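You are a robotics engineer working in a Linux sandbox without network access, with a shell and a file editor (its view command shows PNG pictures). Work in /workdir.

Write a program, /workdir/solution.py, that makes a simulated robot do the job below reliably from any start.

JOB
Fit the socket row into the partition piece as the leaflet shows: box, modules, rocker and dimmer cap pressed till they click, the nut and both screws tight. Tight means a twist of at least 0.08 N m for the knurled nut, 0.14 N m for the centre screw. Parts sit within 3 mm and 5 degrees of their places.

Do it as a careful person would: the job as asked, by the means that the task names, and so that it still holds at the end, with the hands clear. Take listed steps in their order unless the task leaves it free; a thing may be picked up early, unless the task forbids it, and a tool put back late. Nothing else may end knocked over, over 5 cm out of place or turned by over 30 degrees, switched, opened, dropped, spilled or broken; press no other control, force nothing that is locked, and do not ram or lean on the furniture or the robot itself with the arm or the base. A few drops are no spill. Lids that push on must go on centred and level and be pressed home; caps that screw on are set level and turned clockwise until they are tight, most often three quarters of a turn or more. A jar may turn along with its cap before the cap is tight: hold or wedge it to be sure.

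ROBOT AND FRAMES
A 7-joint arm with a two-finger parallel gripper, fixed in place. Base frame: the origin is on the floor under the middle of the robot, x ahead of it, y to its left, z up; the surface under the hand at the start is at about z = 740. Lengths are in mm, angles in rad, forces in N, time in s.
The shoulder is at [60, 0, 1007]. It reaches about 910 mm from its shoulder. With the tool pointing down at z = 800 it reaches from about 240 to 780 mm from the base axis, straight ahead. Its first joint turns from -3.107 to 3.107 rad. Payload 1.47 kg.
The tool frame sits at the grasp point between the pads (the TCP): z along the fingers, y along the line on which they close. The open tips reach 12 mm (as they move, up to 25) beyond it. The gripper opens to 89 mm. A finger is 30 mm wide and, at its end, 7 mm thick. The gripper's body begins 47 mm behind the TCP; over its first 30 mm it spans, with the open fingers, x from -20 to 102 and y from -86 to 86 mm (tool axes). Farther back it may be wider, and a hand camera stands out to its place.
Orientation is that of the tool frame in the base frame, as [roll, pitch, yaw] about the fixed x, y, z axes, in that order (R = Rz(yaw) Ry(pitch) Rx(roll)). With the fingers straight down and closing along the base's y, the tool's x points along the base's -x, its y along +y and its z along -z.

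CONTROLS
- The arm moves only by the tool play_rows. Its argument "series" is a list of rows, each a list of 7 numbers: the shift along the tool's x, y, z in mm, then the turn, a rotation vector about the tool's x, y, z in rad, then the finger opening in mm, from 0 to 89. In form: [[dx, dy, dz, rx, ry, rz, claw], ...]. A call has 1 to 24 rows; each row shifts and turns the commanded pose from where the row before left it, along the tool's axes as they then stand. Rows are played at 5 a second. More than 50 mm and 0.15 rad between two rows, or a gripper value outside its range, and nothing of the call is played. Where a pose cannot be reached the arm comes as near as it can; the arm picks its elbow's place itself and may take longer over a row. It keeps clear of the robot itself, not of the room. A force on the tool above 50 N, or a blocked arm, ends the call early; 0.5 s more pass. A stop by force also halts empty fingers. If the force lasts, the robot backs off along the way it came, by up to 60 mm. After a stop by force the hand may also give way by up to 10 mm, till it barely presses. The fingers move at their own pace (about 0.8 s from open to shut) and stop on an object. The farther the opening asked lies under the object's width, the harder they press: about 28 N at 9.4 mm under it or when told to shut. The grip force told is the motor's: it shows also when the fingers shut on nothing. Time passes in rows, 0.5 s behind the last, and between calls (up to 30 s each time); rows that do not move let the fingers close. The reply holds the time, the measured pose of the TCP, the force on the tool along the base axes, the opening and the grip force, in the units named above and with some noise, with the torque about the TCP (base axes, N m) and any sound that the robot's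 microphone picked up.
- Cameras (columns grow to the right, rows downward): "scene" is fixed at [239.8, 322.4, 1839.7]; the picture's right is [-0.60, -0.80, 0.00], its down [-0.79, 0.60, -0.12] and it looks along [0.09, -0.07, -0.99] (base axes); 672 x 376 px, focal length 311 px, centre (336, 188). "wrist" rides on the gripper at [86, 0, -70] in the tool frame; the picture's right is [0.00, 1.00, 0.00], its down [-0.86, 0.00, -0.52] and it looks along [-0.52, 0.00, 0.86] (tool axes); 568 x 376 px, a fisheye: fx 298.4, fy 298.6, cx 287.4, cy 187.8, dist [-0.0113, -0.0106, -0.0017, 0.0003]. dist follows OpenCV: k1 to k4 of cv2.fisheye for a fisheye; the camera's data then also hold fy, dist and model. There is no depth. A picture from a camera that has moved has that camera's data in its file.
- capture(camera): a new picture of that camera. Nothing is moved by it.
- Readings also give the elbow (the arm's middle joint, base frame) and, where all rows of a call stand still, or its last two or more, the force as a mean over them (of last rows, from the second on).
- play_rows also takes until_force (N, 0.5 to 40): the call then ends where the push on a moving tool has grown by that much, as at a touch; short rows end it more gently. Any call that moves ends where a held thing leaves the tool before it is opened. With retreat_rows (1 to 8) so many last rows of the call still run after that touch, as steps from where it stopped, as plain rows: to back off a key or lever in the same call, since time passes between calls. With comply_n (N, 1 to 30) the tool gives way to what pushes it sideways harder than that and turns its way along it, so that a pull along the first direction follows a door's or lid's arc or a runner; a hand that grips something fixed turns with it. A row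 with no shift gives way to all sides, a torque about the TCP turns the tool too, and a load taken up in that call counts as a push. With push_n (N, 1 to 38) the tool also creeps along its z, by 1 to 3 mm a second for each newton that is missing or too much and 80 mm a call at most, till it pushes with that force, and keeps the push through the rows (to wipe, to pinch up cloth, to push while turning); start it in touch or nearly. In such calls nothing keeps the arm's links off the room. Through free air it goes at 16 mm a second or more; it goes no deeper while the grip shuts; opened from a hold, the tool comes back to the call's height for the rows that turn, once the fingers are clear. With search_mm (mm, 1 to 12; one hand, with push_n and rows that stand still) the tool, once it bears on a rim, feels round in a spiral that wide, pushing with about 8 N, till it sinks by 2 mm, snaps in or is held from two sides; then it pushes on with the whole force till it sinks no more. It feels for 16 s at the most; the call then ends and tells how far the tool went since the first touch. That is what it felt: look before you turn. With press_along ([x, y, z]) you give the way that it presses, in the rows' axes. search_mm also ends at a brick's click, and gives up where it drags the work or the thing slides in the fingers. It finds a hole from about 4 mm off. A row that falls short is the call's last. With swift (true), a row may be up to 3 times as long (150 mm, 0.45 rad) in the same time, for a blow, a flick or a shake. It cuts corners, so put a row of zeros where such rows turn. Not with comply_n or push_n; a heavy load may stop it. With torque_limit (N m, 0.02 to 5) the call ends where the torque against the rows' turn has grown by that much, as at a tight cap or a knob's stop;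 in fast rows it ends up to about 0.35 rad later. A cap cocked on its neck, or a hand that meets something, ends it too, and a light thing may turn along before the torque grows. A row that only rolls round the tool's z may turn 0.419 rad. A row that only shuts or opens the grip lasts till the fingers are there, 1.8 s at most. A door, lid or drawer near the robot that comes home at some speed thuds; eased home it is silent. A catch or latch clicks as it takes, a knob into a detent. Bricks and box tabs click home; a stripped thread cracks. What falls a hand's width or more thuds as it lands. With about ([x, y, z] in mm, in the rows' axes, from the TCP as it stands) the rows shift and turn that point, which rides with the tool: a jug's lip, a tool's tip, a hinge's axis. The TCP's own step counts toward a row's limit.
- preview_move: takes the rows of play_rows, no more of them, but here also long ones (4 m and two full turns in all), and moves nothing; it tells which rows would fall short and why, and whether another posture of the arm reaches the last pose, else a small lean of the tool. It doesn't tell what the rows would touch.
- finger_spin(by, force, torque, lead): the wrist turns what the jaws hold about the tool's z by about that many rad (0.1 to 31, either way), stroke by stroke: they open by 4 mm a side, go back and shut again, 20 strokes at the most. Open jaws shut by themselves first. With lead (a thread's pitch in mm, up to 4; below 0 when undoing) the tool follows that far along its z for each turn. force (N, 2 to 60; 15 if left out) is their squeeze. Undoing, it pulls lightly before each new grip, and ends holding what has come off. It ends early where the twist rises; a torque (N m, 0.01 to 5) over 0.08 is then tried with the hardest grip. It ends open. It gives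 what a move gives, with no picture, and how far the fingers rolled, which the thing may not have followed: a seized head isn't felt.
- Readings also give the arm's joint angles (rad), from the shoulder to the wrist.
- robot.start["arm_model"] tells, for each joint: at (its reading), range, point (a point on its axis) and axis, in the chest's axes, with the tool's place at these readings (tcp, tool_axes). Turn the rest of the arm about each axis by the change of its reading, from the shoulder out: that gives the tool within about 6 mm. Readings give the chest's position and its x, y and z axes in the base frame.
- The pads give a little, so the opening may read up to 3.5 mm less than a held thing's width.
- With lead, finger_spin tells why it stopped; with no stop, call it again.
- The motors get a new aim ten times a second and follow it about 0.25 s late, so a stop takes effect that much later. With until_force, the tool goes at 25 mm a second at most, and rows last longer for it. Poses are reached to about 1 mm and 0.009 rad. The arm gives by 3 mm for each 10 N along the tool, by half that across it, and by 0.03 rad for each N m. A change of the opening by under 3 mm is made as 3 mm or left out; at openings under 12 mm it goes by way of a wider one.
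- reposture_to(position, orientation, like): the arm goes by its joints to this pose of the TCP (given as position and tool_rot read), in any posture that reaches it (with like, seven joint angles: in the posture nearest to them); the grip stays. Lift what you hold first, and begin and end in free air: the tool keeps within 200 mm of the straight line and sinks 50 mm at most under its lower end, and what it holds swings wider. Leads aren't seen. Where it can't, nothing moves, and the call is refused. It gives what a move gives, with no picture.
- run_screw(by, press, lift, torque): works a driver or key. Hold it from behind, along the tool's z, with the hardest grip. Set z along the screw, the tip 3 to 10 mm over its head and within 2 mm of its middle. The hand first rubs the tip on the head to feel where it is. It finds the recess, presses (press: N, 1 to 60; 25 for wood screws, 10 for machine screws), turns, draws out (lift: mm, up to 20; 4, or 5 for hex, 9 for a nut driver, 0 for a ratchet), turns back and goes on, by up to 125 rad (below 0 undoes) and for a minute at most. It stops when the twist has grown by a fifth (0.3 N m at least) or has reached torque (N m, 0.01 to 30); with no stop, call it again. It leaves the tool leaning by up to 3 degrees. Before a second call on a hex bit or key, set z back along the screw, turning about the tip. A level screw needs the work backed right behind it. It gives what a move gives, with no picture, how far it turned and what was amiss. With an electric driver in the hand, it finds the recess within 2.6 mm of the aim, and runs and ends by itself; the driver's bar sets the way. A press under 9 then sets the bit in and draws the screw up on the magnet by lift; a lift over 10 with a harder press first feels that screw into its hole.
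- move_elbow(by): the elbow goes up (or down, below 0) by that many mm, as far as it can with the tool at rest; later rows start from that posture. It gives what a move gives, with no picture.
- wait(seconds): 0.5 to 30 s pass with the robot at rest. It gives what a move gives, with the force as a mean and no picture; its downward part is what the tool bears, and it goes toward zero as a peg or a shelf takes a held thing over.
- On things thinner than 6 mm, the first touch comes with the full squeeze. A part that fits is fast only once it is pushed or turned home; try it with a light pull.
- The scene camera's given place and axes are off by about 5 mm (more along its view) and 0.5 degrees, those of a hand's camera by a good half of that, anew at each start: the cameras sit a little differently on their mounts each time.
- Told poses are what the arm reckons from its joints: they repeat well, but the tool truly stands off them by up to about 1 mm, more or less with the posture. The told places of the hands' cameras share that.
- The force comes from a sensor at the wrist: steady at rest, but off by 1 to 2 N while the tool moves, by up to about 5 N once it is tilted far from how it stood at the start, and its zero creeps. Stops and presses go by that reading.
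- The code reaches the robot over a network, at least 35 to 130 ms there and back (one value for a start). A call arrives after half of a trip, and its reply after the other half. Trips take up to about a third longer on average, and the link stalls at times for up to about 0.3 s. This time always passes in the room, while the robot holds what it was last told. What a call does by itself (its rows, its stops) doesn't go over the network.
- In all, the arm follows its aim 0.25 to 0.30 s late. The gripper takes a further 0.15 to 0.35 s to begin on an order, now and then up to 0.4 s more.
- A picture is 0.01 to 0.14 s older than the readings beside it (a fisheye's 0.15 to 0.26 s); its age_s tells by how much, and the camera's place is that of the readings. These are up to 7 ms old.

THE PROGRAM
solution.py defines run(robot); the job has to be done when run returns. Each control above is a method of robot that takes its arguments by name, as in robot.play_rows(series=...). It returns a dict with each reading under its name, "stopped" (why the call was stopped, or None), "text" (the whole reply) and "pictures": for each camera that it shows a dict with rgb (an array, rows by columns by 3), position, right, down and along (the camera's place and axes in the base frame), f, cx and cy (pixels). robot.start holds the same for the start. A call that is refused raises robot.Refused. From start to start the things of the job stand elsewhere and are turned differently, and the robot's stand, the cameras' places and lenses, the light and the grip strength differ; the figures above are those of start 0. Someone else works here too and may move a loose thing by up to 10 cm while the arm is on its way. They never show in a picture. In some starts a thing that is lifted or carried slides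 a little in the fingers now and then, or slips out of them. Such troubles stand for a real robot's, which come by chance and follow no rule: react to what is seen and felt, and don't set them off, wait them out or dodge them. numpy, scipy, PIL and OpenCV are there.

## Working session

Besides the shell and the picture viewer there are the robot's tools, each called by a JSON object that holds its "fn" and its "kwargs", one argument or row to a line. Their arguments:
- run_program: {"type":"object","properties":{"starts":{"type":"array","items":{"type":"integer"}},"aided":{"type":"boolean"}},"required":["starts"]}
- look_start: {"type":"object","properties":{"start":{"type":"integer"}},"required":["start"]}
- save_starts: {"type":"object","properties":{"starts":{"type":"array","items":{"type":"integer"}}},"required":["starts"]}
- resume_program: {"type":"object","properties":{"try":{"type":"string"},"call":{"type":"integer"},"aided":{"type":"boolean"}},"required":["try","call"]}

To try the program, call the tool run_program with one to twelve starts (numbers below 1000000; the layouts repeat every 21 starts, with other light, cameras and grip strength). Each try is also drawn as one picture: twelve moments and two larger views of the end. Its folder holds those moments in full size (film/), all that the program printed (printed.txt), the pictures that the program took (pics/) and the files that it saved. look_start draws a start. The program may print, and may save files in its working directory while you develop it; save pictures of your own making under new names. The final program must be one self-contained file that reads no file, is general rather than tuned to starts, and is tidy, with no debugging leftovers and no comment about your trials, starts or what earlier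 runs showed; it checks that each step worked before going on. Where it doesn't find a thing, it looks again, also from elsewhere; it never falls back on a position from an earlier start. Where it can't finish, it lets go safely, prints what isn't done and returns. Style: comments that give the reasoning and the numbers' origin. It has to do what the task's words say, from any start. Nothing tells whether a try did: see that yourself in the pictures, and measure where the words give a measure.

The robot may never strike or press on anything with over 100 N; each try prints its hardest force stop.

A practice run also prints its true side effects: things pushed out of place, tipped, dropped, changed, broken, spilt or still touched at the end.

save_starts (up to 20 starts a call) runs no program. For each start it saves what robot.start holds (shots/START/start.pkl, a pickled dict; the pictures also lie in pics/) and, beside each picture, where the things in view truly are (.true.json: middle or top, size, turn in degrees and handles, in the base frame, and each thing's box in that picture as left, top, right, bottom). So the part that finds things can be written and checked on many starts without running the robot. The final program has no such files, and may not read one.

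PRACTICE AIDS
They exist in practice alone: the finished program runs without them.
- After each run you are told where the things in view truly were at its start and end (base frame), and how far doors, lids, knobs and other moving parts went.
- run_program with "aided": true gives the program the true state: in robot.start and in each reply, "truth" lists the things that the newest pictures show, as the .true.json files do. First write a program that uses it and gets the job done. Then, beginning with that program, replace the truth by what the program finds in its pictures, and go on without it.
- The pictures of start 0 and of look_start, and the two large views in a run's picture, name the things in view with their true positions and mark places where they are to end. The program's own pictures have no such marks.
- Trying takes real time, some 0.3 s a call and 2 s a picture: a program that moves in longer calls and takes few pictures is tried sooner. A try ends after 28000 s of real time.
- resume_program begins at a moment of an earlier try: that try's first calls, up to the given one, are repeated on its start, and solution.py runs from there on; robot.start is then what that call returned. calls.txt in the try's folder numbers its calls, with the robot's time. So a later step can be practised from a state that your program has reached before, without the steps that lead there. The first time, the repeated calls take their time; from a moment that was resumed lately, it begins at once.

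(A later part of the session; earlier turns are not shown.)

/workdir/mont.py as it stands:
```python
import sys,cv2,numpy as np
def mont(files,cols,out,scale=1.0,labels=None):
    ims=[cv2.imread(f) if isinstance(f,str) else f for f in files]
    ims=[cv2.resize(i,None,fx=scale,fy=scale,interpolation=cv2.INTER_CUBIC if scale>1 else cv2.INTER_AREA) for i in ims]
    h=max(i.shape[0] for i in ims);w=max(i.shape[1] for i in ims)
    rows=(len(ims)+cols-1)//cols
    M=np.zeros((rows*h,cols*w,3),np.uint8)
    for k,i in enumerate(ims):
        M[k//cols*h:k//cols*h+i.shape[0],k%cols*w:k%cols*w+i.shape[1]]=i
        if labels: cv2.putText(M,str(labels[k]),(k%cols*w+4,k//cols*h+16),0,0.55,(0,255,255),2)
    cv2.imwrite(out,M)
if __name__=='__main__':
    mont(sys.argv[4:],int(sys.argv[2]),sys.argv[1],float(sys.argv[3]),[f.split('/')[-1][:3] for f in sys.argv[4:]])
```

{"fn": "run_program", "kwargs": {
  "starts": [146,150,151,152,153,154,155,156,157,158,159,160]
}}

```text
start 146: the program ran to its end; ended at 1214 s after 725 calls; force stops 0; side effects: none; picture: runs/075_start146/film.png
truly, at the start (base frame, mm): four-way frame middle [442.0, 125.0, 746.0], turned -3.0 degrees; socket cover middle [337.0, 239.0, 747.0], turned -87.0 degrees; data cover middle [565.0, 226.0, 747.0], turned -94.0 degrees; dimmer cover middle [482.0, 228.0, 744.0], turned -88.0 degrees; cavity box middle [332.0, -88.0, 765.0], turned -98.0 degrees; power module middle [480.0, -340.0, 759.0], turned -99.0 degrees; data module middle [312.0, -478.0, 759.0], turned -119.0 degrees; switch module middle [459.0, -457.0, 759.0], turned -32.0 degrees; dimmer module middle [620.0, -204.0, 770.0], turned 138.0 degrees; switch rocker middle [703.0, 178.0, 747.0], turned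 43.0 degrees; knurled nut middle [329.0, -392.0, 744.0], turned 128.0 degrees; dimmer cap middle [504.0, -19.0, 751.0], turned 30.0 degrees; centre screw middle [577.0, -484.0, 744.0], turned 146.0 degrees; centre screw middle [384.0, -400.0, 744.0], turned -21.0 degrees; electric cross screwdriver middle [595.0, 329.0, 899.0], turned 0.0 degrees; way bar (green end pushed in: it drives in; red: o middle [595.0, 324.0, 848.0], slid to 5.0 (shut -5.0, open 5.0)
truly, at the end (base frame, mm): four-way frame middle [495.0, -110.0, 809.0], turned -90.0 degrees; socket cover middle [495.0, -4.0, 817.0], turned -90.0 degrees; data cover middle [495.0, -75.0, 817.0], turned -89.0 degrees; dimmer cover middle [495.0, -216.0, 814.0], turned -91.0 degrees; switch rocker middle [495.0, -146.0, 817.0], turned -90.0 degrees; dimmer cap middle [495.0, -216.0, 831.0], turned 79.0 degrees; centre screw middle [495.0, -3.0, 816.0], turned 107.0 degrees; centre screw middle [495.0, -74.0, 816.0], turned 72.0 degrees; socket row leaflet middle [803.0, -167.0, 873.0], turned -94.0 degrees
truly, parts that move: way bar (green end pushed in: it drives in; red: o slides from -5 (shut) to 5 (open) mm: 5 at the start, 5 to 5 on the way, 5 at the end; electric cross screwdriver shaft turns from 0 (shut) to 360 (open) degrees: -0 at the start, -2963.7 to -0 on the way, -2963.7 at the end
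ALL DONE

start 150: the program ran to its end; ended at 1339 s after 770 calls; force stops 0; side effects: none; picture: runs/075_start150/film.png
truly, at the start (base frame, mm): four-way frame middle [200.0, 524.0, 746.0], turned 46.0 degrees; socket cover middle [49.0, 515.0, 747.0], turned -87.0 degrees; data cover middle [219.0, 692.0, 747.0], turned -17.0 degrees; dimmer cover middle [92.0, 591.0, 744.0], turned -48.0 degrees; cavity box middle [264.0, 283.0, 765.0], turned -48.0 degrees; power module middle [425.0, 153.0, 759.0], turned -143.0 degrees; data module middle [533.0, 12.0, 759.0], turned -39.0 degrees; switch module middle [578.0, 115.0, 759.0], turned -51.0 degrees; dimmer module middle [789.0, 312.0, 770.0], turned 7.0 degrees; switch rocker middle [334.0, 707.0, 747.0], turned -107.0 degrees; knurled nut middle [538.0, 382.0, 744.0], turned -62.0 degrees; dimmer cap middle [368.0, 399.0, 751.0], turned 118.0 degrees; electric cross screwdriver middle [153.0, 759.0, 899.0], turned 45.0 degrees; cross screwdriver middle [11.0, 615.0, 755.0], turned 41.0 degrees; way bar (green end pushed in: it drives in; red: o middle [156.0, 756.0, 848.0], slid to 5.0 (shut -5.0, open 5.0); electric cross screwdriver shaft middle [152.0, 760.0, 795.0], turned to -0.0 degrees (shut 0.0, open 360.0)
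truly, at the end (base frame, mm): four-way frame middle [392.0, 379.0, 809.0], turned 135.0 degrees; socket cover middle [318.0, 454.0, 817.0], turned -45.0 degrees; data cover middle [368.0, 404.0, 817.0], turned 135.0 degrees; dimmer cover middle [468.0, 303.0, 814.0], turned -134.0 degrees; switch rocker middle [418.0, 353.0, 817.0], turned 135.0 degrees; dimmer cap middle [468.0, 303.0, 831.0], turned -92.0 degrees; centre screw middle [367.0, 403.0, 816.0], turned 138.0 degrees; centre screw middle [317.0, 454.0, 816.0], turned 133.0 degrees; socket row leaflet middle [629.0, 590.0, 873.0], turned -40.0 degrees
truly, parts that move: way bar (green end pushed in: it drives in; red: o slides from -5 (shut) to 5 (open) mm: 5 at the start, 5 to 5 on the way, 5 at the end; electric cross screwdriver shaft turns from 0 (shut) to 360 (open) degrees: -0 at the start, -2922.5 to -0 on the way, -2922.5 at the end
ALL DONE

start 151: the program ran to its end; ended at 1411 s after 820 calls; force stops 0; side effects: none; picture: runs/075_start151/film.png
truly, at the start (base frame, mm): four-way frame middle [308.0, 486.0, 746.0], turned 44.0 degrees; socket cover middle [142.0, 497.0, 747.0], turned 0.0 degrees; data cover middle [508.0, 531.0, 747.0], turned 173.0 degrees; dimmer cover middle [280.0, 607.0, 744.0], turned -60.0 degrees; cavity box middle [400.0, 235.0, 765.0], turned 141.0 degrees; power module middle [662.0, 154.0, 759.0], turned -79.0 degrees; data module middle [792.0, 130.0, 759.0], turned 145.0 degrees; switch module middle [624.0, -32.0, 759.0], turned 37.0 degrees; dimmer module middle [546.0, 69.0, 770.0], turned 65.0 degrees; switch rocker middle [456.0, 700.0, 747.0], turned 64.0 degrees; knurled nut middle [658.0, 32.0, 744.0],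 turned -41.0 degrees; dimmer cap middle [455.0, 364.0, 751.0], turned -33.0 degrees; centre screw middle [693.0, 280.0, 744.0], turned 177.0 degrees
truly, at the end (base frame, mm): four-way frame middle [499.0, 343.0, 809.0], turned -45.0 degrees; socket cover middle [424.0, 418.0, 817.0], turned -45.0 degrees; data cover middle [474.0, 368.0, 817.0], turned 135.0 degrees; dimmer cover middle [574.0, 267.0, 814.0], turned -135.0 degrees; switch rocker middle [524.0, 318.0, 817.0], turned -45.0 degrees; dimmer cap middle [574.0, 268.0, 831.0], turned -78.0 degrees; centre screw middle [423.0, 418.0, 816.0], turned 150.0 degrees; centre screw middle [473.0, 368.0, 816.0], turned 119.0 degrees; socket row leaflet middle [775.0, 517.0, 873.0], turned -38.0 degrees
truly, parts that move: way bar (green end pushed in: it drives in; red: o slides from -5 (shut) to 5 (open) mm: 5 at the start, 5 to 5 on the way, 5 at the end; electric cross screwdriver shaft turns from 0 (shut) to 360 (open) degrees: -0 at the start, -2966.1 to -0 on the way, -2966.1 at the end
TROUBLE a thing slipped out of the fingers
TROUBLE a thing slipped out of the fingers
ALL DONE

start 152: the program ran to its end; ended at 1307 s after 754 calls; force stops 0; side effects: none; picture: runs/075_start152/film.png
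truly, at the start (base frame, mm): four-way frame middle [204.0, 476.0, 746.0], turned 41.0 degrees; socket cover middle [106.0, 532.0, 747.0], turned 65.0 degrees; data cover middle [228.0, 644.0, 747.0], turned -61.0 degrees; dimmer cover middle [383.0, 655.0, 744.0], turned 115.0 degrees; cavity box middle [292.0, 267.0, 765.0], turned -46.0 degrees; power module middle [659.0, 252.0, 759.0], turned -28.0 degrees; data module middle [560.0, -51.0, 759.0], turned 17.0 degrees; switch module middle [629.0, 86.0, 759.0], turned 88.0 degrees; dimmer module middle [483.0, 105.0, 770.0], turned 5.0 degrees; switch rocker middle [457.0, 722.0, 747.0], turned -65.0 degrees; knurled nut middle [399.0, 362.0, 744.0], turned 124.0 degrees; dimmer cap middle [790.0, 255.0, 751.0], turned -108.0 degrees; electric cross screwdriver middle [188.0, 724.0, 899.0], turned 45.0 degrees; cross screwdriver middle [36.0, 585.0, 755.0], turned 45.0 degrees; way bar (green end pushed in: it drives in; red: o middle [192.0, 721.0, 848.0], slid to 5.0 (shut -5.0, open 5.0); blank module middle [-27.0, 621.0, 779.0], turned -45.0 degrees
truly, at the end (base frame, mm): four-way frame middle [428.0, 343.0, 809.0], turned -45.0 degrees; socket cover middle [352.0, 418.0, 817.0], turned 135.0 degrees; data cover middle [403.0, 368.0, 817.0], turned 135.0 degrees; dimmer cover middle [503.0, 268.0, 815.0], turned 45.0 degrees; switch rocker middle [453.0, 318.0, 817.0], turned -45.0 degrees; dimmer cap middle [503.0, 268.0, 831.0], turned -77.0 degrees; centre screw middle [403.0, 368.0, 816.0], turned 134.0 degrees; centre screw middle [353.0, 418.0, 816.0], turned 126.0 degrees; socket row leaflet middle [676.0, 522.0, 873.0], turned -47.0 degrees
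truly, parts that move: way bar (green end pushed in: it drives in; red: o slides from -5 (shut) to 5 (open) mm: 5 at the start, 5 to 5 on the way, 5 at the end; electric cross screwdriver shaft turns from 0 (shut) to 360 (open) degrees: -0 at the start, -2900.3 to -0 on the way, -2900.3 at the end
ALL DONE

start 153: the program ran to its end; ended at 1420 s after 804 calls; force stops 0; side effects: none; picture: runs/075_start153/film.png
truly, at the start (base frame, mm): four-way frame middle [453.0, 260.0, 746.0], turned -2.0 degrees; socket cover middle [327.0, 377.0, 747.0], turned -55.0 degrees; data cover middle [726.0, 338.0, 747.0], turned 28.0 degrees; dimmer cover middle [616.0, 375.0, 744.0], turned 160.0 degrees; cavity box middle [337.0, 44.0, 765.0], turned -93.0 degrees; power module middle [460.0, -221.0, 759.0], turned -176.0 degrees; data module middle [340.0, -322.0, 759.0], turned 179.0 degrees; switch module middle [445.0, -323.0, 759.0], turned -95.0 degrees; dimmer module middle [306.0, -187.0, 770.0], turned -18.0 degrees; switch rocker middle [492.0, 120.0, 747.0], turned -13.0 degrees; knurled nut middle [383.0, -132.0, 744.0], turned 20.0 degrees; dimmer cap middle [619.0, -23.0, 751.0], turned -52.0 degrees
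truly, at the end (base frame, mm): four-way frame middle [495.0, 40.0, 809.0], turned 90.0 degrees; socket cover middle [495.0, 146.0, 817.0], turned -91.0 degrees; data cover middle [495.0, 75.0, 817.0], turned 90.0 degrees; dimmer cover middle [495.0, -66.0, 814.0], turned 90.0 degrees; switch rocker middle [495.0, 5.0, 817.0], turned -90.0 degrees; dimmer cap middle [495.0, -67.0, 831.0], turned -67.0 degrees; centre screw middle [495.0, 75.0, 816.0], turned 72.0 degrees; centre screw middle [495.0, 146.0, 816.0], turned 86.0 degrees; socket row leaflet middle [822.0, 21.0, 873.0], turned -94.0 degrees
truly, parts that move: way bar (green end pushed in: it drives in; red: o slides from -5 (shut) to 5 (open) mm: 5 at the start, 5 to 5 on the way, 5 at the end; electric cross screwdriver shaft turns from 0 (shut) to 360 (open) degrees: -0 at the start, -2924.9 to -0 on the way, -2924.9 at the end
ALL DONE

start 154: the program ran to its end; ended at 1961 s after 1262 calls; force stops 0; side effects: none; picture: runs/075_start154/film.png
truly, at the start (base frame, mm): four-way frame middle [478.0, 192.0, 746.0], turned 0.0 degrees; socket cover middle [350.0, 297.0, 747.0], turned -10.0 degrees; data cover middle [508.0, 293.0, 747.0], turned 104.0 degrees; dimmer cover middle [626.0, 32.0, 744.0], turned 81.0 degrees; cavity box middle [333.0, -34.0, 765.0], turned -89.0 degrees; power module middle [564.0, -311.0, 759.0], turned -56.0 degrees; data module middle [432.0, -349.0, 759.0], turned -3.0 degrees; switch module middle [744.0, -340.0, 759.0], turned -159.0 degrees; dimmer module middle [345.0, -305.0, 770.0], turned -90.0 degrees; switch rocker middle [699.0, 257.0, 747.0], turned -129.0 degrees; knurled nut middle [496.0, -84.0, 744.0], turned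 161.0 degrees; dimmer cap middle [634.0, -133.0, 751.0], turned -48.0 degrees; electric cross screwdriver middle [595.0, 379.0, 899.0], turned 0.0 degrees; way bar (green end pushed in: it drives in; red: o middle [595.0, 374.0, 848.0], slid to 5.0 (shut -5.0, open 5.0); cross screwdriver middle [416.0, 369.0, 755.0], turned -3.0 degrees; electric cross screwdriver shaft middle [595.0, 380.0, 795.0], turned to -0.0 degrees (shut 0.0, open 360.0)
truly, at the end (base frame, mm): four-way frame middle [495.0, -60.0, 809.0], turned -90.0 degrees; socket cover middle [495.0, 47.0, 817.0], turned -91.0 degrees; data cover middle [495.0, -24.0, 817.0], turned 90.0 degrees; dimmer cover middle [495.0, -166.0, 814.0], turned 0.0 degrees; switch rocker middle [495.0, -95.0, 817.0], turned 90.0 degrees; dimmer cap middle [495.0, -167.0, 831.0], turned -48.0 degrees; centre screw middle [495.0, 47.0, 816.0], turned 163.0 degrees; centre screw middle [495.0, -25.0, 816.0], turned 91.0 degrees; socket row leaflet middle [805.0, -46.0, 873.0], turned -86.0 degrees
truly, parts that move: way bar (green end pushed in: it drives in; red: o slides from -5 (shut) to 5 (open) mm: 5 at the start, 5 to 5 on the way, 5 at the end; electric cross screwdriver shaft turns from 0 (shut) to 360 (open) degrees: -0 at the start, -2907.6 to -0 on the way, -2907.6 at the end
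TROUBLE the leaflet or the driver is not found
TROUBLE the leaflet or the driver is not found
TROUBLE the leaflet or the driver is not found
TROUBLE a thing slipped out of the fingers
TROUBLE the rocker slipped out of the fingers
ALL DONE

start 155: the program ran to its end; ended at 1208 s after 708 calls; force stops 0; side effects: none; picture: runs/075_start155/film.png
truly, at the start (base frame, mm): four-way frame middle [510.0, -112.0, 746.0], turned -51.0 degrees; socket cover middle [515.0, 52.0, 747.0], turned 126.0 degrees; data cover middle [477.0, -407.0, 747.0], turned 118.0 degrees; dimmer cover middle [629.0, -39.0, 744.0], turned 5.0 degrees; cavity box middle [274.0, -226.0, 765.0], turned -129.0 degrees; power module middle [198.0, -482.0, 759.0], turned -96.0 degrees; data module middle [13.0, -442.0, 759.0], turned -123.0 degrees; switch module middle [280.0, -552.0, 759.0], turned -135.0 degrees; dimmer module middle [122.0, -402.0, 770.0], turned -35.0 degrees; switch rocker middle [785.0, -278.0, 747.0], turned 52.0 degrees; knurled nut middle [379.0, -484.0, 744.0], turned -141.0 degrees; dimmer cap middle [186.0, -659.0, 751.0], turned 33.0 degrees; centre screw middle [352.0, -352.0, 744.0], turned 21.0 degrees; centre screw middle [363.0, -568.0, 744.0], turned 7.0 degrees; electric cross screwdriver middle [759.0, -82.0, 899.0], turned -45.0 degrees; way bar (green end pushed in: it drives in; red: o middle [756.0, -85.0, 848.0], slid to 5.0 (shut -5.0, open 5.0)
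truly, at the end (base frame, mm): four-way frame middle [378.0, -322.0, 809.0], turned -135.0 degrees; socket cover middle [454.0, -246.0, 817.0], turned 45.0 degrees; data cover middle [403.0, -296.0, 817.0], turned -135.0 degrees; dimmer cover middle [303.0, -397.0, 815.0], turned -45.0 degrees; switch rocker middle [353.0, -347.0, 817.0], turned 45.0 degrees; dimmer cap middle [303.0, -397.0, 831.0], turned 47.0 degrees; centre screw middle [454.0, -246.0, 816.0], turned 68.0 degrees; centre screw middle [404.0, -296.0, 816.0], turned 45.0 degrees; socket row leaflet middle [615.0, -515.0, 873.0], turned -136.0 degrees
truly, parts that move: way bar (green end pushed in: it drives in; red: o slides from -5 (shut) to 5 (open) mm: 5 at the start, 5 to 5 on the way, 5 at the end; electric cross screwdriver shaft turns from 0 (shut) to 360 (open) degrees: -0 at the start, -2957.9 to -0 on the way, -2957.9 at the end
ALL DONE

start 156: the program ran to its end; ended at 1326 s after 772 calls; force stops 0; side effects: none; picture: runs/075_start156/film.png
truly, at the start (base frame, mm): four-way frame middle [470.0, 173.0, 746.0], turned -2.0 degrees; socket cover middle [344.0, 271.0, 747.0], turned 178.0 degrees; data cover middle [516.0, 270.0, 747.0], turned 0.0 degrees; dimmer cover middle [443.0, 291.0, 744.0], turned -92.0 degrees; cavity box middle [342.0, -37.0, 765.0], turned -99.0 degrees; power module middle [682.0, -406.0, 759.0], turned 116.0 degrees; data module middle [334.0, -378.0, 759.0], turned -93.0 degrees; switch module middle [439.0, -329.0, 759.0], turned -178.0 degrees; dimmer module middle [338.0, -267.0, 770.0], turned 16.0 degrees; switch rocker middle [762.0, 251.0, 747.0], turned 117.0 degrees; knurled nut middle [443.0,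 -422.0, 744.0], turned -5.0 degrees; dimmer cap middle [505.0, -57.0, 751.0], turned -162.0 degrees; centre screw middle [496.0, -186.0, 744.0], turned 57.0 degrees; electric cross screwdriver middle [595.0, 379.0, 899.0], turned 0.0 degrees; way bar (green end pushed in: it drives in; red: o middle [595.0, 374.0, 848.0], slid to 5.0 (shut -5.0, open 5.0); cross screwdriver middle [393.0, 369.0, 755.0], turned -7.0 degrees
truly, at the end (base frame, mm): four-way frame middle [495.0, -60.0, 809.0], turned -90.0 degrees; socket cover middle [495.0, 47.0, 817.0], turned 89.0 degrees; data cover middle [495.0, -24.0, 817.0], turned -90.0 degrees; dimmer cover middle [495.0, -166.0, 814.0], turned 180.0 degrees; switch rocker middle [495.0, -95.0, 817.0], turned 90.0 degrees; dimmer cap middle [495.0, -167.0, 831.0], turned -28.0 degrees; centre screw middle [495.0, 46.0, 816.0], turned 83.0 degrees; centre screw middle [495.0, -25.0, 816.0], turned -137.0 degrees; socket row leaflet middle [800.0, -80.0, 873.0], turned -91.0 degrees
truly, parts that move: way bar (green end pushed in: it drives in; red: o slides from -5 (shut) to 5 (open) mm: 5 at the start, 5 to 5 on the way, 5 at the end; electric cross screwdriver shaft turns from 0 (shut) to 360 (open) degrees: -0 at the start, -2988.1 to -0 on the way, -2988.1 at the end
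ALL DONE

start 157: the program ran to its end; ended at 1308 s after 777 calls; force stops 0; side effects: none; picture: runs/075_start157/film.png
truly, at the start (base frame, mm): four-way frame middle [453.0, 127.0, 746.0], turned -2.0 degrees; socket cover middle [322.0, 221.0, 747.0], turned 102.0 degrees; data cover middle [551.0, 238.0, 747.0], turned -102.0 degrees; dimmer cover middle [418.0, 247.0, 744.0], turned -87.0 degrees; cavity box middle [355.0, -136.0, 765.0], turned -87.0 degrees; power module middle [395.0, -350.0, 759.0], turned 32.0 degrees; data module middle [317.0, -460.0, 759.0], turned -98.0 degrees; switch module middle [425.0, -489.0, 759.0], turned -104.0 degrees; dimmer module middle [662.0, -453.0, 770.0], turned -43.0 degrees; switch rocker middle [666.0, 162.0, 747.0], turned 110.0 degrees; knurled nut middle [509.0, -477.0, 744.0], turned 117.0 degrees; dimmer cap middle [617.0, -158.0, 751.0], turned 140.0 degrees; centre screw middle [272.0, -234.0, 744.0], turned 106.0 degrees
truly, at the end (base frame, mm): four-way frame middle [495.0, -110.0, 809.0], turned -90.0 degrees; socket cover middle [495.0, -4.0, 817.0], turned 90.0 degrees; data cover middle [495.0, -74.0, 817.0], turned -90.0 degrees; dimmer cover middle [495.0, -217.0, 815.0], turned -90.0 degrees; switch rocker middle [495.0, -145.0, 817.0], turned 90.0 degrees; dimmer cap middle [495.0, -217.0, 831.0], turned 125.0 degrees; centre screw middle [495.0, -3.0, 816.0], turned 92.0 degrees; centre screw middle [495.0, -75.0, 816.0], turned 87.0 degrees; socket row leaflet middle [785.0, -146.0, 873.0], turned -95.0 degrees
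truly, parts that move: way bar (green end pushed in: it drives in; red: o slides from -5 (shut) to 5 (open) mm: 5 at the start, 5 to 5 on the way, 5 at the end; electric cross screwdriver shaft turns from 0 (shut) to 360 (open) degrees: -0 at the start, -2978.3 to -0 on the way, -2978.3 at the end
TROUBLE a thing slipped out of the fingers
ALL DONE

start 158: the program ran to its end; ended at 1371 s after 817 calls; force stops 0; side effects: none; picture: runs/075_start158/film.png
truly, at the start (base frame, mm): four-way frame middle [257.0, 497.0, 746.0], turned 47.0 degrees; socket cover middle [85.0, 456.0, 747.0], turned 126.0 degrees; data cover middle [196.0, 618.0, 747.0], turned -50.0 degrees; dimmer cover middle [116.0, 541.0, 744.0], turned -60.0 degrees; cavity box middle [303.0, 243.0, 765.0], turned -50.0 degrees; power module middle [529.0, 115.0, 759.0], turned 52.0 degrees; data module middle [556.0, -3.0, 759.0], turned -25.0 degrees; switch module middle [590.0, 194.0, 759.0], turned 40.0 degrees; dimmer module middle [498.0, 270.0, 770.0], turned 47.0 degrees; switch rocker middle [274.0, 672.0, 747.0], turned -147.0 degrees; knurled nut middle [714.0, 123.0, 744.0], turned -155.0 degrees; dimmer cap middle [710.0, 286.0, 751.0], turned -127.0 degrees; cross screwdriver middle [49.0, 589.0, 755.0], turned 52.0 degrees; electric cross screwdriver middle [188.0, 724.0, 899.0], turned 45.0 degrees; way bar (green end pushed in: it drives in; red: o middle [192.0, 721.0, 848.0], slid to 5.0 (shut -5.0, open 5.0); blank module middle [-27.0, 621.0, 779.0], turned -45.0 degrees
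truly, at the end (base frame, mm): four-way frame middle [428.0, 343.0, 809.0], turned -45.0 degrees; socket cover middle [353.0, 418.0, 817.0], turned -45.0 degrees; data cover middle [403.0, 368.0, 817.0], turned -45.0 degrees; dimmer cover middle [503.0, 267.0, 815.0], turned -135.0 degrees; switch rocker middle [453.0, 318.0, 817.0], turned -45.0 degrees; dimmer cap middle [503.0, 268.0, 831.0], turned -97.0 degrees; centre screw middle [353.0, 418.0, 816.0], turned 146.0 degrees; centre screw middle [403.0, 368.0, 816.0], turned 121.0 degrees; socket row leaflet middle [677.0, 559.0, 873.0], turned -44.0 degrees
truly, parts that move: way bar (green end pushed in: it drives in; red: o slides from -5 (shut) to 5 (open) mm: 5 at the start, 5 to 5 on the way, 5 at the end; electric cross screwdriver shaft turns from 0 (shut) to 360 (open) degrees: -0 at the start, -4038.4 to -0 on the way, -4038.4 at the end
TROUBLE the socket cover does not come down on the frame
ALL DONE

start 159: the program ran to its end; ended at 1333 s after 763 calls; force stops 0; side effects: none; picture: runs/075_start159/film.png
truly, at the start (base frame, mm): four-way frame middle [252.0, 493.0, 746.0], turned 50.0 degrees; socket cover middle [92.0, 476.0, 747.0], turned 50.0 degrees; data cover middle [221.0, 626.0, 747.0], turned -55.0 degrees; dimmer cover middle [144.0, 566.0, 744.0], turned -39.0 degrees; cavity box middle [350.0, 212.0, 765.0], turned -38.0 degrees; power module middle [531.0, 94.0, 759.0], turned 65.0 degrees; data module middle [565.0, -21.0, 759.0], turned -56.0 degrees; switch module middle [664.0, 78.0, 759.0], turned 39.0 degrees; dimmer module middle [462.0, 28.0, 770.0], turned -43.0 degrees; switch rocker middle [332.0, 750.0, 747.0], turned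 -64.0 degrees; knurled nut middle [362.0, 407.0, 744.0], turned 74.0 degrees; dimmer cap middle [639.0, 234.0, 751.0], turned 36.0 degrees
truly, at the end (base frame, mm): four-way frame middle [428.0, 343.0, 809.0], turned -45.0 degrees; socket cover middle [353.0, 419.0, 817.0], turned 135.0 degrees; data cover middle [403.0, 368.0, 817.0], turned 135.0 degrees; dimmer cover middle [503.0, 267.0, 814.0], turned -45.0 degrees; switch rocker middle [453.0, 318.0, 817.0], turned 135.0 degrees; dimmer cap middle [503.0, 268.0, 831.0], turned 50.0 degrees; centre screw middle [403.0, 368.0, 816.0], turned 123.0 degrees; centre screw middle [353.0, 418.0, 816.0], turned 135.0 degrees; socket row leaflet middle [577.0, 586.0, 873.0], turned -48.0 degrees
truly, parts that move: way bar (green end pushed in: it drives in; red: o slides from -5 (shut) to 5 (open) mm: 5 at the start, 5 to 5 on the way, 5 at the end; electric cross screwdriver shaft turns from 0 (shut) to 360 (open) degrees: -0 at the start, -2982.1 to -0 on the way, -2982.1 at the end
ALL DONE

start 160: the program ran to its end; ended at 1192 s after 701 calls; force stops 0; side effects: none; picture: runs/075_start160/film.png
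truly, at the start (base frame, mm): four-way frame middle [282.0, 533.0, 746.0], turned 39.0 degrees; socket cover middle [87.0, 506.0, 747.0], turned 164.0 degrees; data cover middle [273.0, 674.0, 747.0], turned -55.0 degrees; dimmer cover middle [190.0, 604.0, 744.0], turned -42.0 degrees; cavity box middle [357.0, 249.0, 765.0], turned -41.0 degrees; power module middle [621.0, 150.0, 759.0], turned -103.0 degrees; data module middle [613.0, -7.0, 759.0], turned -52.0 degrees; switch module middle [807.0, 259.0, 759.0], turned -24.0 degrees; dimmer module middle [541.0, 60.0, 770.0], turned -59.0 degrees; switch rocker middle [515.0, 524.0, 747.0], turned -169.0 degrees; knurled nut middle [649.0, 284.0, 744.0], turned -112.0 degrees; dimmer cap middle [500.0, 358.0, 751.0], turned -160.0 degrees
truly, at the end (base frame, mm): four-way frame middle [463.0, 378.0, 809.0], turned -45.0 degrees; socket cover middle [388.0, 453.0, 817.0], turned 135.0 degrees; data cover middle [438.0, 403.0, 817.0], turned 135.0 degrees; dimmer cover middle [538.0, 303.0, 815.0], turned -45.0 degrees; switch rocker middle [488.0, 353.0, 817.0], turned 135.0 degrees; dimmer cap middle [539.0, 303.0, 831.0], turned -54.0 degrees; centre screw middle [388.0, 454.0, 816.0], turned 136.0 degrees; centre screw middle [438.0, 403.0, 816.0], turned 134.0 degrees; socket row leaflet middle [694.0, 575.0, 873.0], turned -44.0 degrees
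truly, parts that move: way bar (green end pushed in: it drives in; red: o slides from -5 (shut) to 5 (open) mm: 5 at the start, 5 to 5 on the way, 5 at the end; electric cross screwdriver shaft turns from 0 (shut) to 360 (open) degrees: -0 at the start, -2921.2 to -0 on the way, -2921.2 at the end
ALL DONE
```

```bash
cd /workdir; grep -E "^find (leaflet|tool block|partition)|TROUBLE|^at (leaf|tool)" runs/075_start154/trace.txt | cut -c1-150; echo; grep -hE "^find leaflet" runs/0[67]*/trace.txt | awk '{printf "%s/%s ",$4,$6}'; echo; echo; grep -hE "^find tool block" runs/0[67]*/trace.txt | awk '{printf "%s/%s ",$5,$7}'; echo; grep -E "^driven|^bit touch|^board touch|push_n" runs/075_start158/trace.txt | sed -E "s/'press_along': \[[^]]*\]//" | cut -c1-170; grep -E "fit .*'box'|^grip box|bad width|^close" runs/075_start146/trace.txt | head -8 | cut -c1-150
```

```text
find partition merit 0.75 share 0.99 250
find leaflet merit 0.63 share 0.69 240
find tool block merit -0.39 share 0.68 338
find leaflet merit 0.63 share 0.82 240
find tool block merit -0.39 share 0.63 591
find leaflet merit 0.59 share 0.72 240
find tool block merit -0.43 share 0.51 623
TROUBLE the leaflet or the driver is not found
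find partition merit 0.77 share 0.91 251
find leaflet merit 0.63 share 0.94 240
find tool block merit -0.40 share 0.63 336
find leaflet merit 0.61 share 0.84 240
find tool block merit -0.39 share 0.69 558
find leaflet merit 0.57 share 0.75 240
find tool block merit -0.42 share 0.53 626
TROUBLE the leaflet or the driver is not found
find partition merit 0.75 share 0.90 250
find leaflet merit 0.62 share 0.80 240
find tool block merit -0.39 share 0.63 335
find leaflet merit 0.62 share 0.82 240
find tool block merit -0.39 share 0.68 584
find leaflet merit 0.58 share 0.71 240
find tool block merit -0.43 share 0.54 625
TROUBLE the leaflet or the driver is not found
find partition merit 0.76 share 0.98 250
find leaflet merit 0.64 share 0.70 240
find tool block merit 0.32 share 0.82 364
find tool block merit 0.38 share 0.77 371
at leaflet [-31.49 219.87  -1.67] 4
at tool block [-440.07   96.32   -0.79] 180
TROUBLE a thing slipped out of the fingers
TROUBLE the rocker slipped out of the fingers

0.63/0.93 0.54/0.91 0.77/0.77 0.58/0.81 0.58/0.66 0.74/0.76 0.66/0.87 0.58/0.84 0.66/1.00 0.68/0.72 0.65/0.90 0.80/0.81 0.63/0.66 0.82/0.90 0.67/0.71 0.71/0.87 0.67/0.91 0.60/0.85 0.72/0.80 0.61/0.70 0.57/0.93 0.77/0.84 0.59/0.79 0.64/0.78 0.67/0.82 0.55/0.82 0.73/0.63 0.70/0.69 0.66/0.88 0.70/0.90 0.70/0.79 0.66/0.91 0.75/0.82 0.79/0.85 0.80/0.74 0.77/0.68 0.59/0.86 0.64/0.75 0.61/0.83 0.59/0.84 0.62/0.75 0.63/0.69 0.63/0.82 0.59/0.72 0.63/0.94 0.61/0.84 0.57/0.75 0.62/0.80 0.62/0.82 0.58/0.71 0.64/0.70 0.71/0.73 0.67/0.79 0.70/0.72 0.74/0.83 0.81/0.74 0.74/0.68 

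0.40/0.84 0.45/0.86 0.35/0.76 0.39/0.85 0.39/0.88 0.53/0.88 0.44/0.88 0.44/0.86 0.46/0.84 0.43/0.82 0.34/0.80 0.45/0.83 0.36/0.83 0.45/0.87 0.37/0.87 0.47/0.86 0.36/0.81 0.37/0.87 0.41/0.84 0.46/0.83 0.41/0.83 0.47/0.83 0.45/0.85 0.43/0.85 0.36/0.86 0.48/0.87 0.29/0.82 0.47/0.87 0.41/0.88 0.41/0.87 0.36/0.84 0.44/0.87 0.45/0.88 0.46/0.88 0.50/0.87 0.45/0.87 0.44/0.84 0.45/0.86 0.34/0.75 0.40/0.80 0.32/0.89 0.39/0.86 0.41/0.88 0.31/0.78 0.47/0.88 0.44/0.91 0.49/0.90 0.46/0.87 0.42/0.86 0.30/0.88 0.39/0.85 0.40/0.81 0.43/0.82 0.28/0.78 0.41/0.85 0.46/0.86 0.52/0.87 0.32/0.77 0.35/0.86 0.30/0.83 0.42/0.86 0.39/0.80 0.44/0.81 0.41/0.82 0.44/0.86 0.44/0.80 0.50/0.86 0.32/0.71 0.47/0.87 0.42/0.76 0.46/0.86 0.39/0.88 0.49/0.89 0.45/0.88 0.42/0.82 0.52/0.89 0.42/0.86 0.52/0.87 0.44/0.85 0.43/0.87 0.25/0.70 0.47/0.86 0.36/0.68 0.40/0.79 -0.39/0.68 -0.39/0.63 -0.43/0.51 -0.40/0.63 -0.39/0.69 -0.42/0.53 -0.39/0.63 -0.39/0.68 -0.43/0.54 0.32/0.82 0.38/0.77 0.44/0.86 0.48/0.87 0.36/0.80 0.39/0.86 0.48/0.87 0.46/0.86 0.51/0.88 0.55/0.88 0.34/0.88 0.43/0.87 0.29/0.79 0.46/0.90 
board touch 0.006993468883024434
bit touch (0, 0) [-36.03   0.6   79.  ] -1.6000000000000227
  #594 rows8 {'push_n': 13, } t 886.3 [404.0, 367.3, 1017.1] F [-2.0, -0.8, 7.6] w 42.0 27.9 j3 -0.02 
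  #595 rows8 {'push_n': 13, } t 888.5 [403.5, 366.8, 1015.2] F [-2.2, -0.6, 9.0] w 42.0 27.6 j3 -0.02 
  #596 rows8 {'push_n': 13, } t 890.7 [403.1, 367.0, 1015.2] F [-1.1, -0.4, 9.7] w 42.0 27.5 j3 -0.01  | heard: click
driven 0.72 [-36.37   0.33  74.8 ] True
board touch 0.21802292864651918
bit touch (0, 0) [-105.25    0.32   78.83] -2.0
  #618 rows8 {'push_n': 13, } t 925.4 [352.0, 419.5, 1017.5] F [-1.5, -2.2, 8.2] w 42.0 27.4 j3 0.05 
  #619 rows8 {'push_n': 13, } t 927.6 [351.8, 420.0, 1015.2] F [-0.8, -2.7, 8.3] w 42.0 27.6 j3 0.05 
  #620 rows8 {'push_n': 13, } t 929.8 [352.6, 420.3, 1015.0] F [0.9, -1.3, 9.9] w 42.0 28.0 j3 0.05  | heard: click
driven 0.79 [-105.09    0.49   74.64] True
close [504.83 -60.65 752.2 ] merit 0.46 share 0.98 [505.64 -61.11 753.03] tilt 1
grip box heading -90.00000000000001 lean 0.29478066505877004 opening 18.0 tool [ 0.   -0.   44.64] 2 True cost 0.0
   fit 11 ['box'] [333.3  -88.09 741.09] [-0.32 -0.05 82.4 ] share 0.98 n 438 str 0.75
   fit 12 ['box'] [332.78 -87.42 831.08] [-0.29 -0.04 82.49] share 0.89 n 251 str 0.66
   fit 13 ['box'] [332.82 -87.52 831.1 ] [-0.3  -0.07 82.48] share 0.89 n 250 str 0.65
   fit 14 ['box'] [333.44 -87.68 828.4 ] [-0.55 -0.29 82.46] share 0.24 n 273 str 0.16
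   fit 15 ['box'] [332.67 -87.5  823.82] [ 0.42  0.31 82.69] share 0.21 n 300 str 0.11
   fit 16 ['box'] [ 323.08 -158.27  830.95] [-0.28  0.09 82.49] share 0.71 n 209 str 0.48
```

```bash
cd /workdir && ls && wc -l src/*.py && cat dev/lib.py && cat dev/final.py
```

```text
build.sh
dev
final_073.py
mont.py
pics
runs
shots
solution.py
src
src_045
src_047
src_049
src_053
src_055
src_056
src_060
src_063
src_070
src_073
src_075
start0
tr.sh
truth.py
v
   281 src/a_arm.py
   272 src/b_shapes.py
   197 src/c_vision.py
    67 src/d_screw.py
   199 src/d_survey.py
   374 src/e_bench.py
   302 src/f_hand.py
   235 src/g_take.py
   412 src/h_job.py
    12 src/z_run.py
  2351 total
import sys,glob,pickle,os
os.chdir('/workdir')
for _f in sorted(glob.glob('/workdir/src/[a-y]_*.py'))+['/workdir/dev/trace.py']: exec(compile(open(_f).read(),_f,'exec'))
_DRAW[0]=False
sys.path.insert(0,'/workdir')
from mont import mont
def load(run):
    D=pickle.load(open(glob.glob('/workdir/runs/%s*/views.pkl'%run)[0],'rb'))
    out=[]
    for e in D['views']:
        v=View(e['pic'],e['tool'],e['opening']); v.camera=e['camera']; v.tag=e['tag']; v.truth=e['truth']; v.opening=e['opening']; v.call=e['call']; out.append(v)
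    return out,D
# builds the final solution.py from src/, without the development lines
import glob,re,ast,sys
out=[]
head='''"""Fits the four-way socket row into the partition piece, in the leaflet's order.

The parts are found by their edges and colours in wrist pictures, and measured again in the fingers.
They are lowered by touch, pressed till they are heard to click, and turned till the twist is reached.
A step that fails is tried again after what has moved or fallen has been looked for.
"""

'''
for f in sorted(glob.glob('/workdir/src/*.py')):
    L=open(f).read().split('\n')
    if L[-1]=='': L.pop()
    for l in L:
        if re.match(r'\s*(say|trace|trace_fit|keep)\(',l) or "say('at'" in l: continue
        out.append(l)
s=head+'\n'.join(out)+'\n'
old='''                try:
                    self.recover()
                    break
                except FAULTS as error:
'''
assert old in s
s=s.replace(old,'''                with suppress(*FAULTS):
                    self.recover()
                    break
''')
old=s[s.index('    def where(self):'):s.index('    def ease(self')]
s=s.replace(old,'')
assert 'self.where' not in s
ast.parse(s)
open(sys.argv[1] if len(sys.argv)>1 else '/workdir/solution.py','w').write(s)
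```

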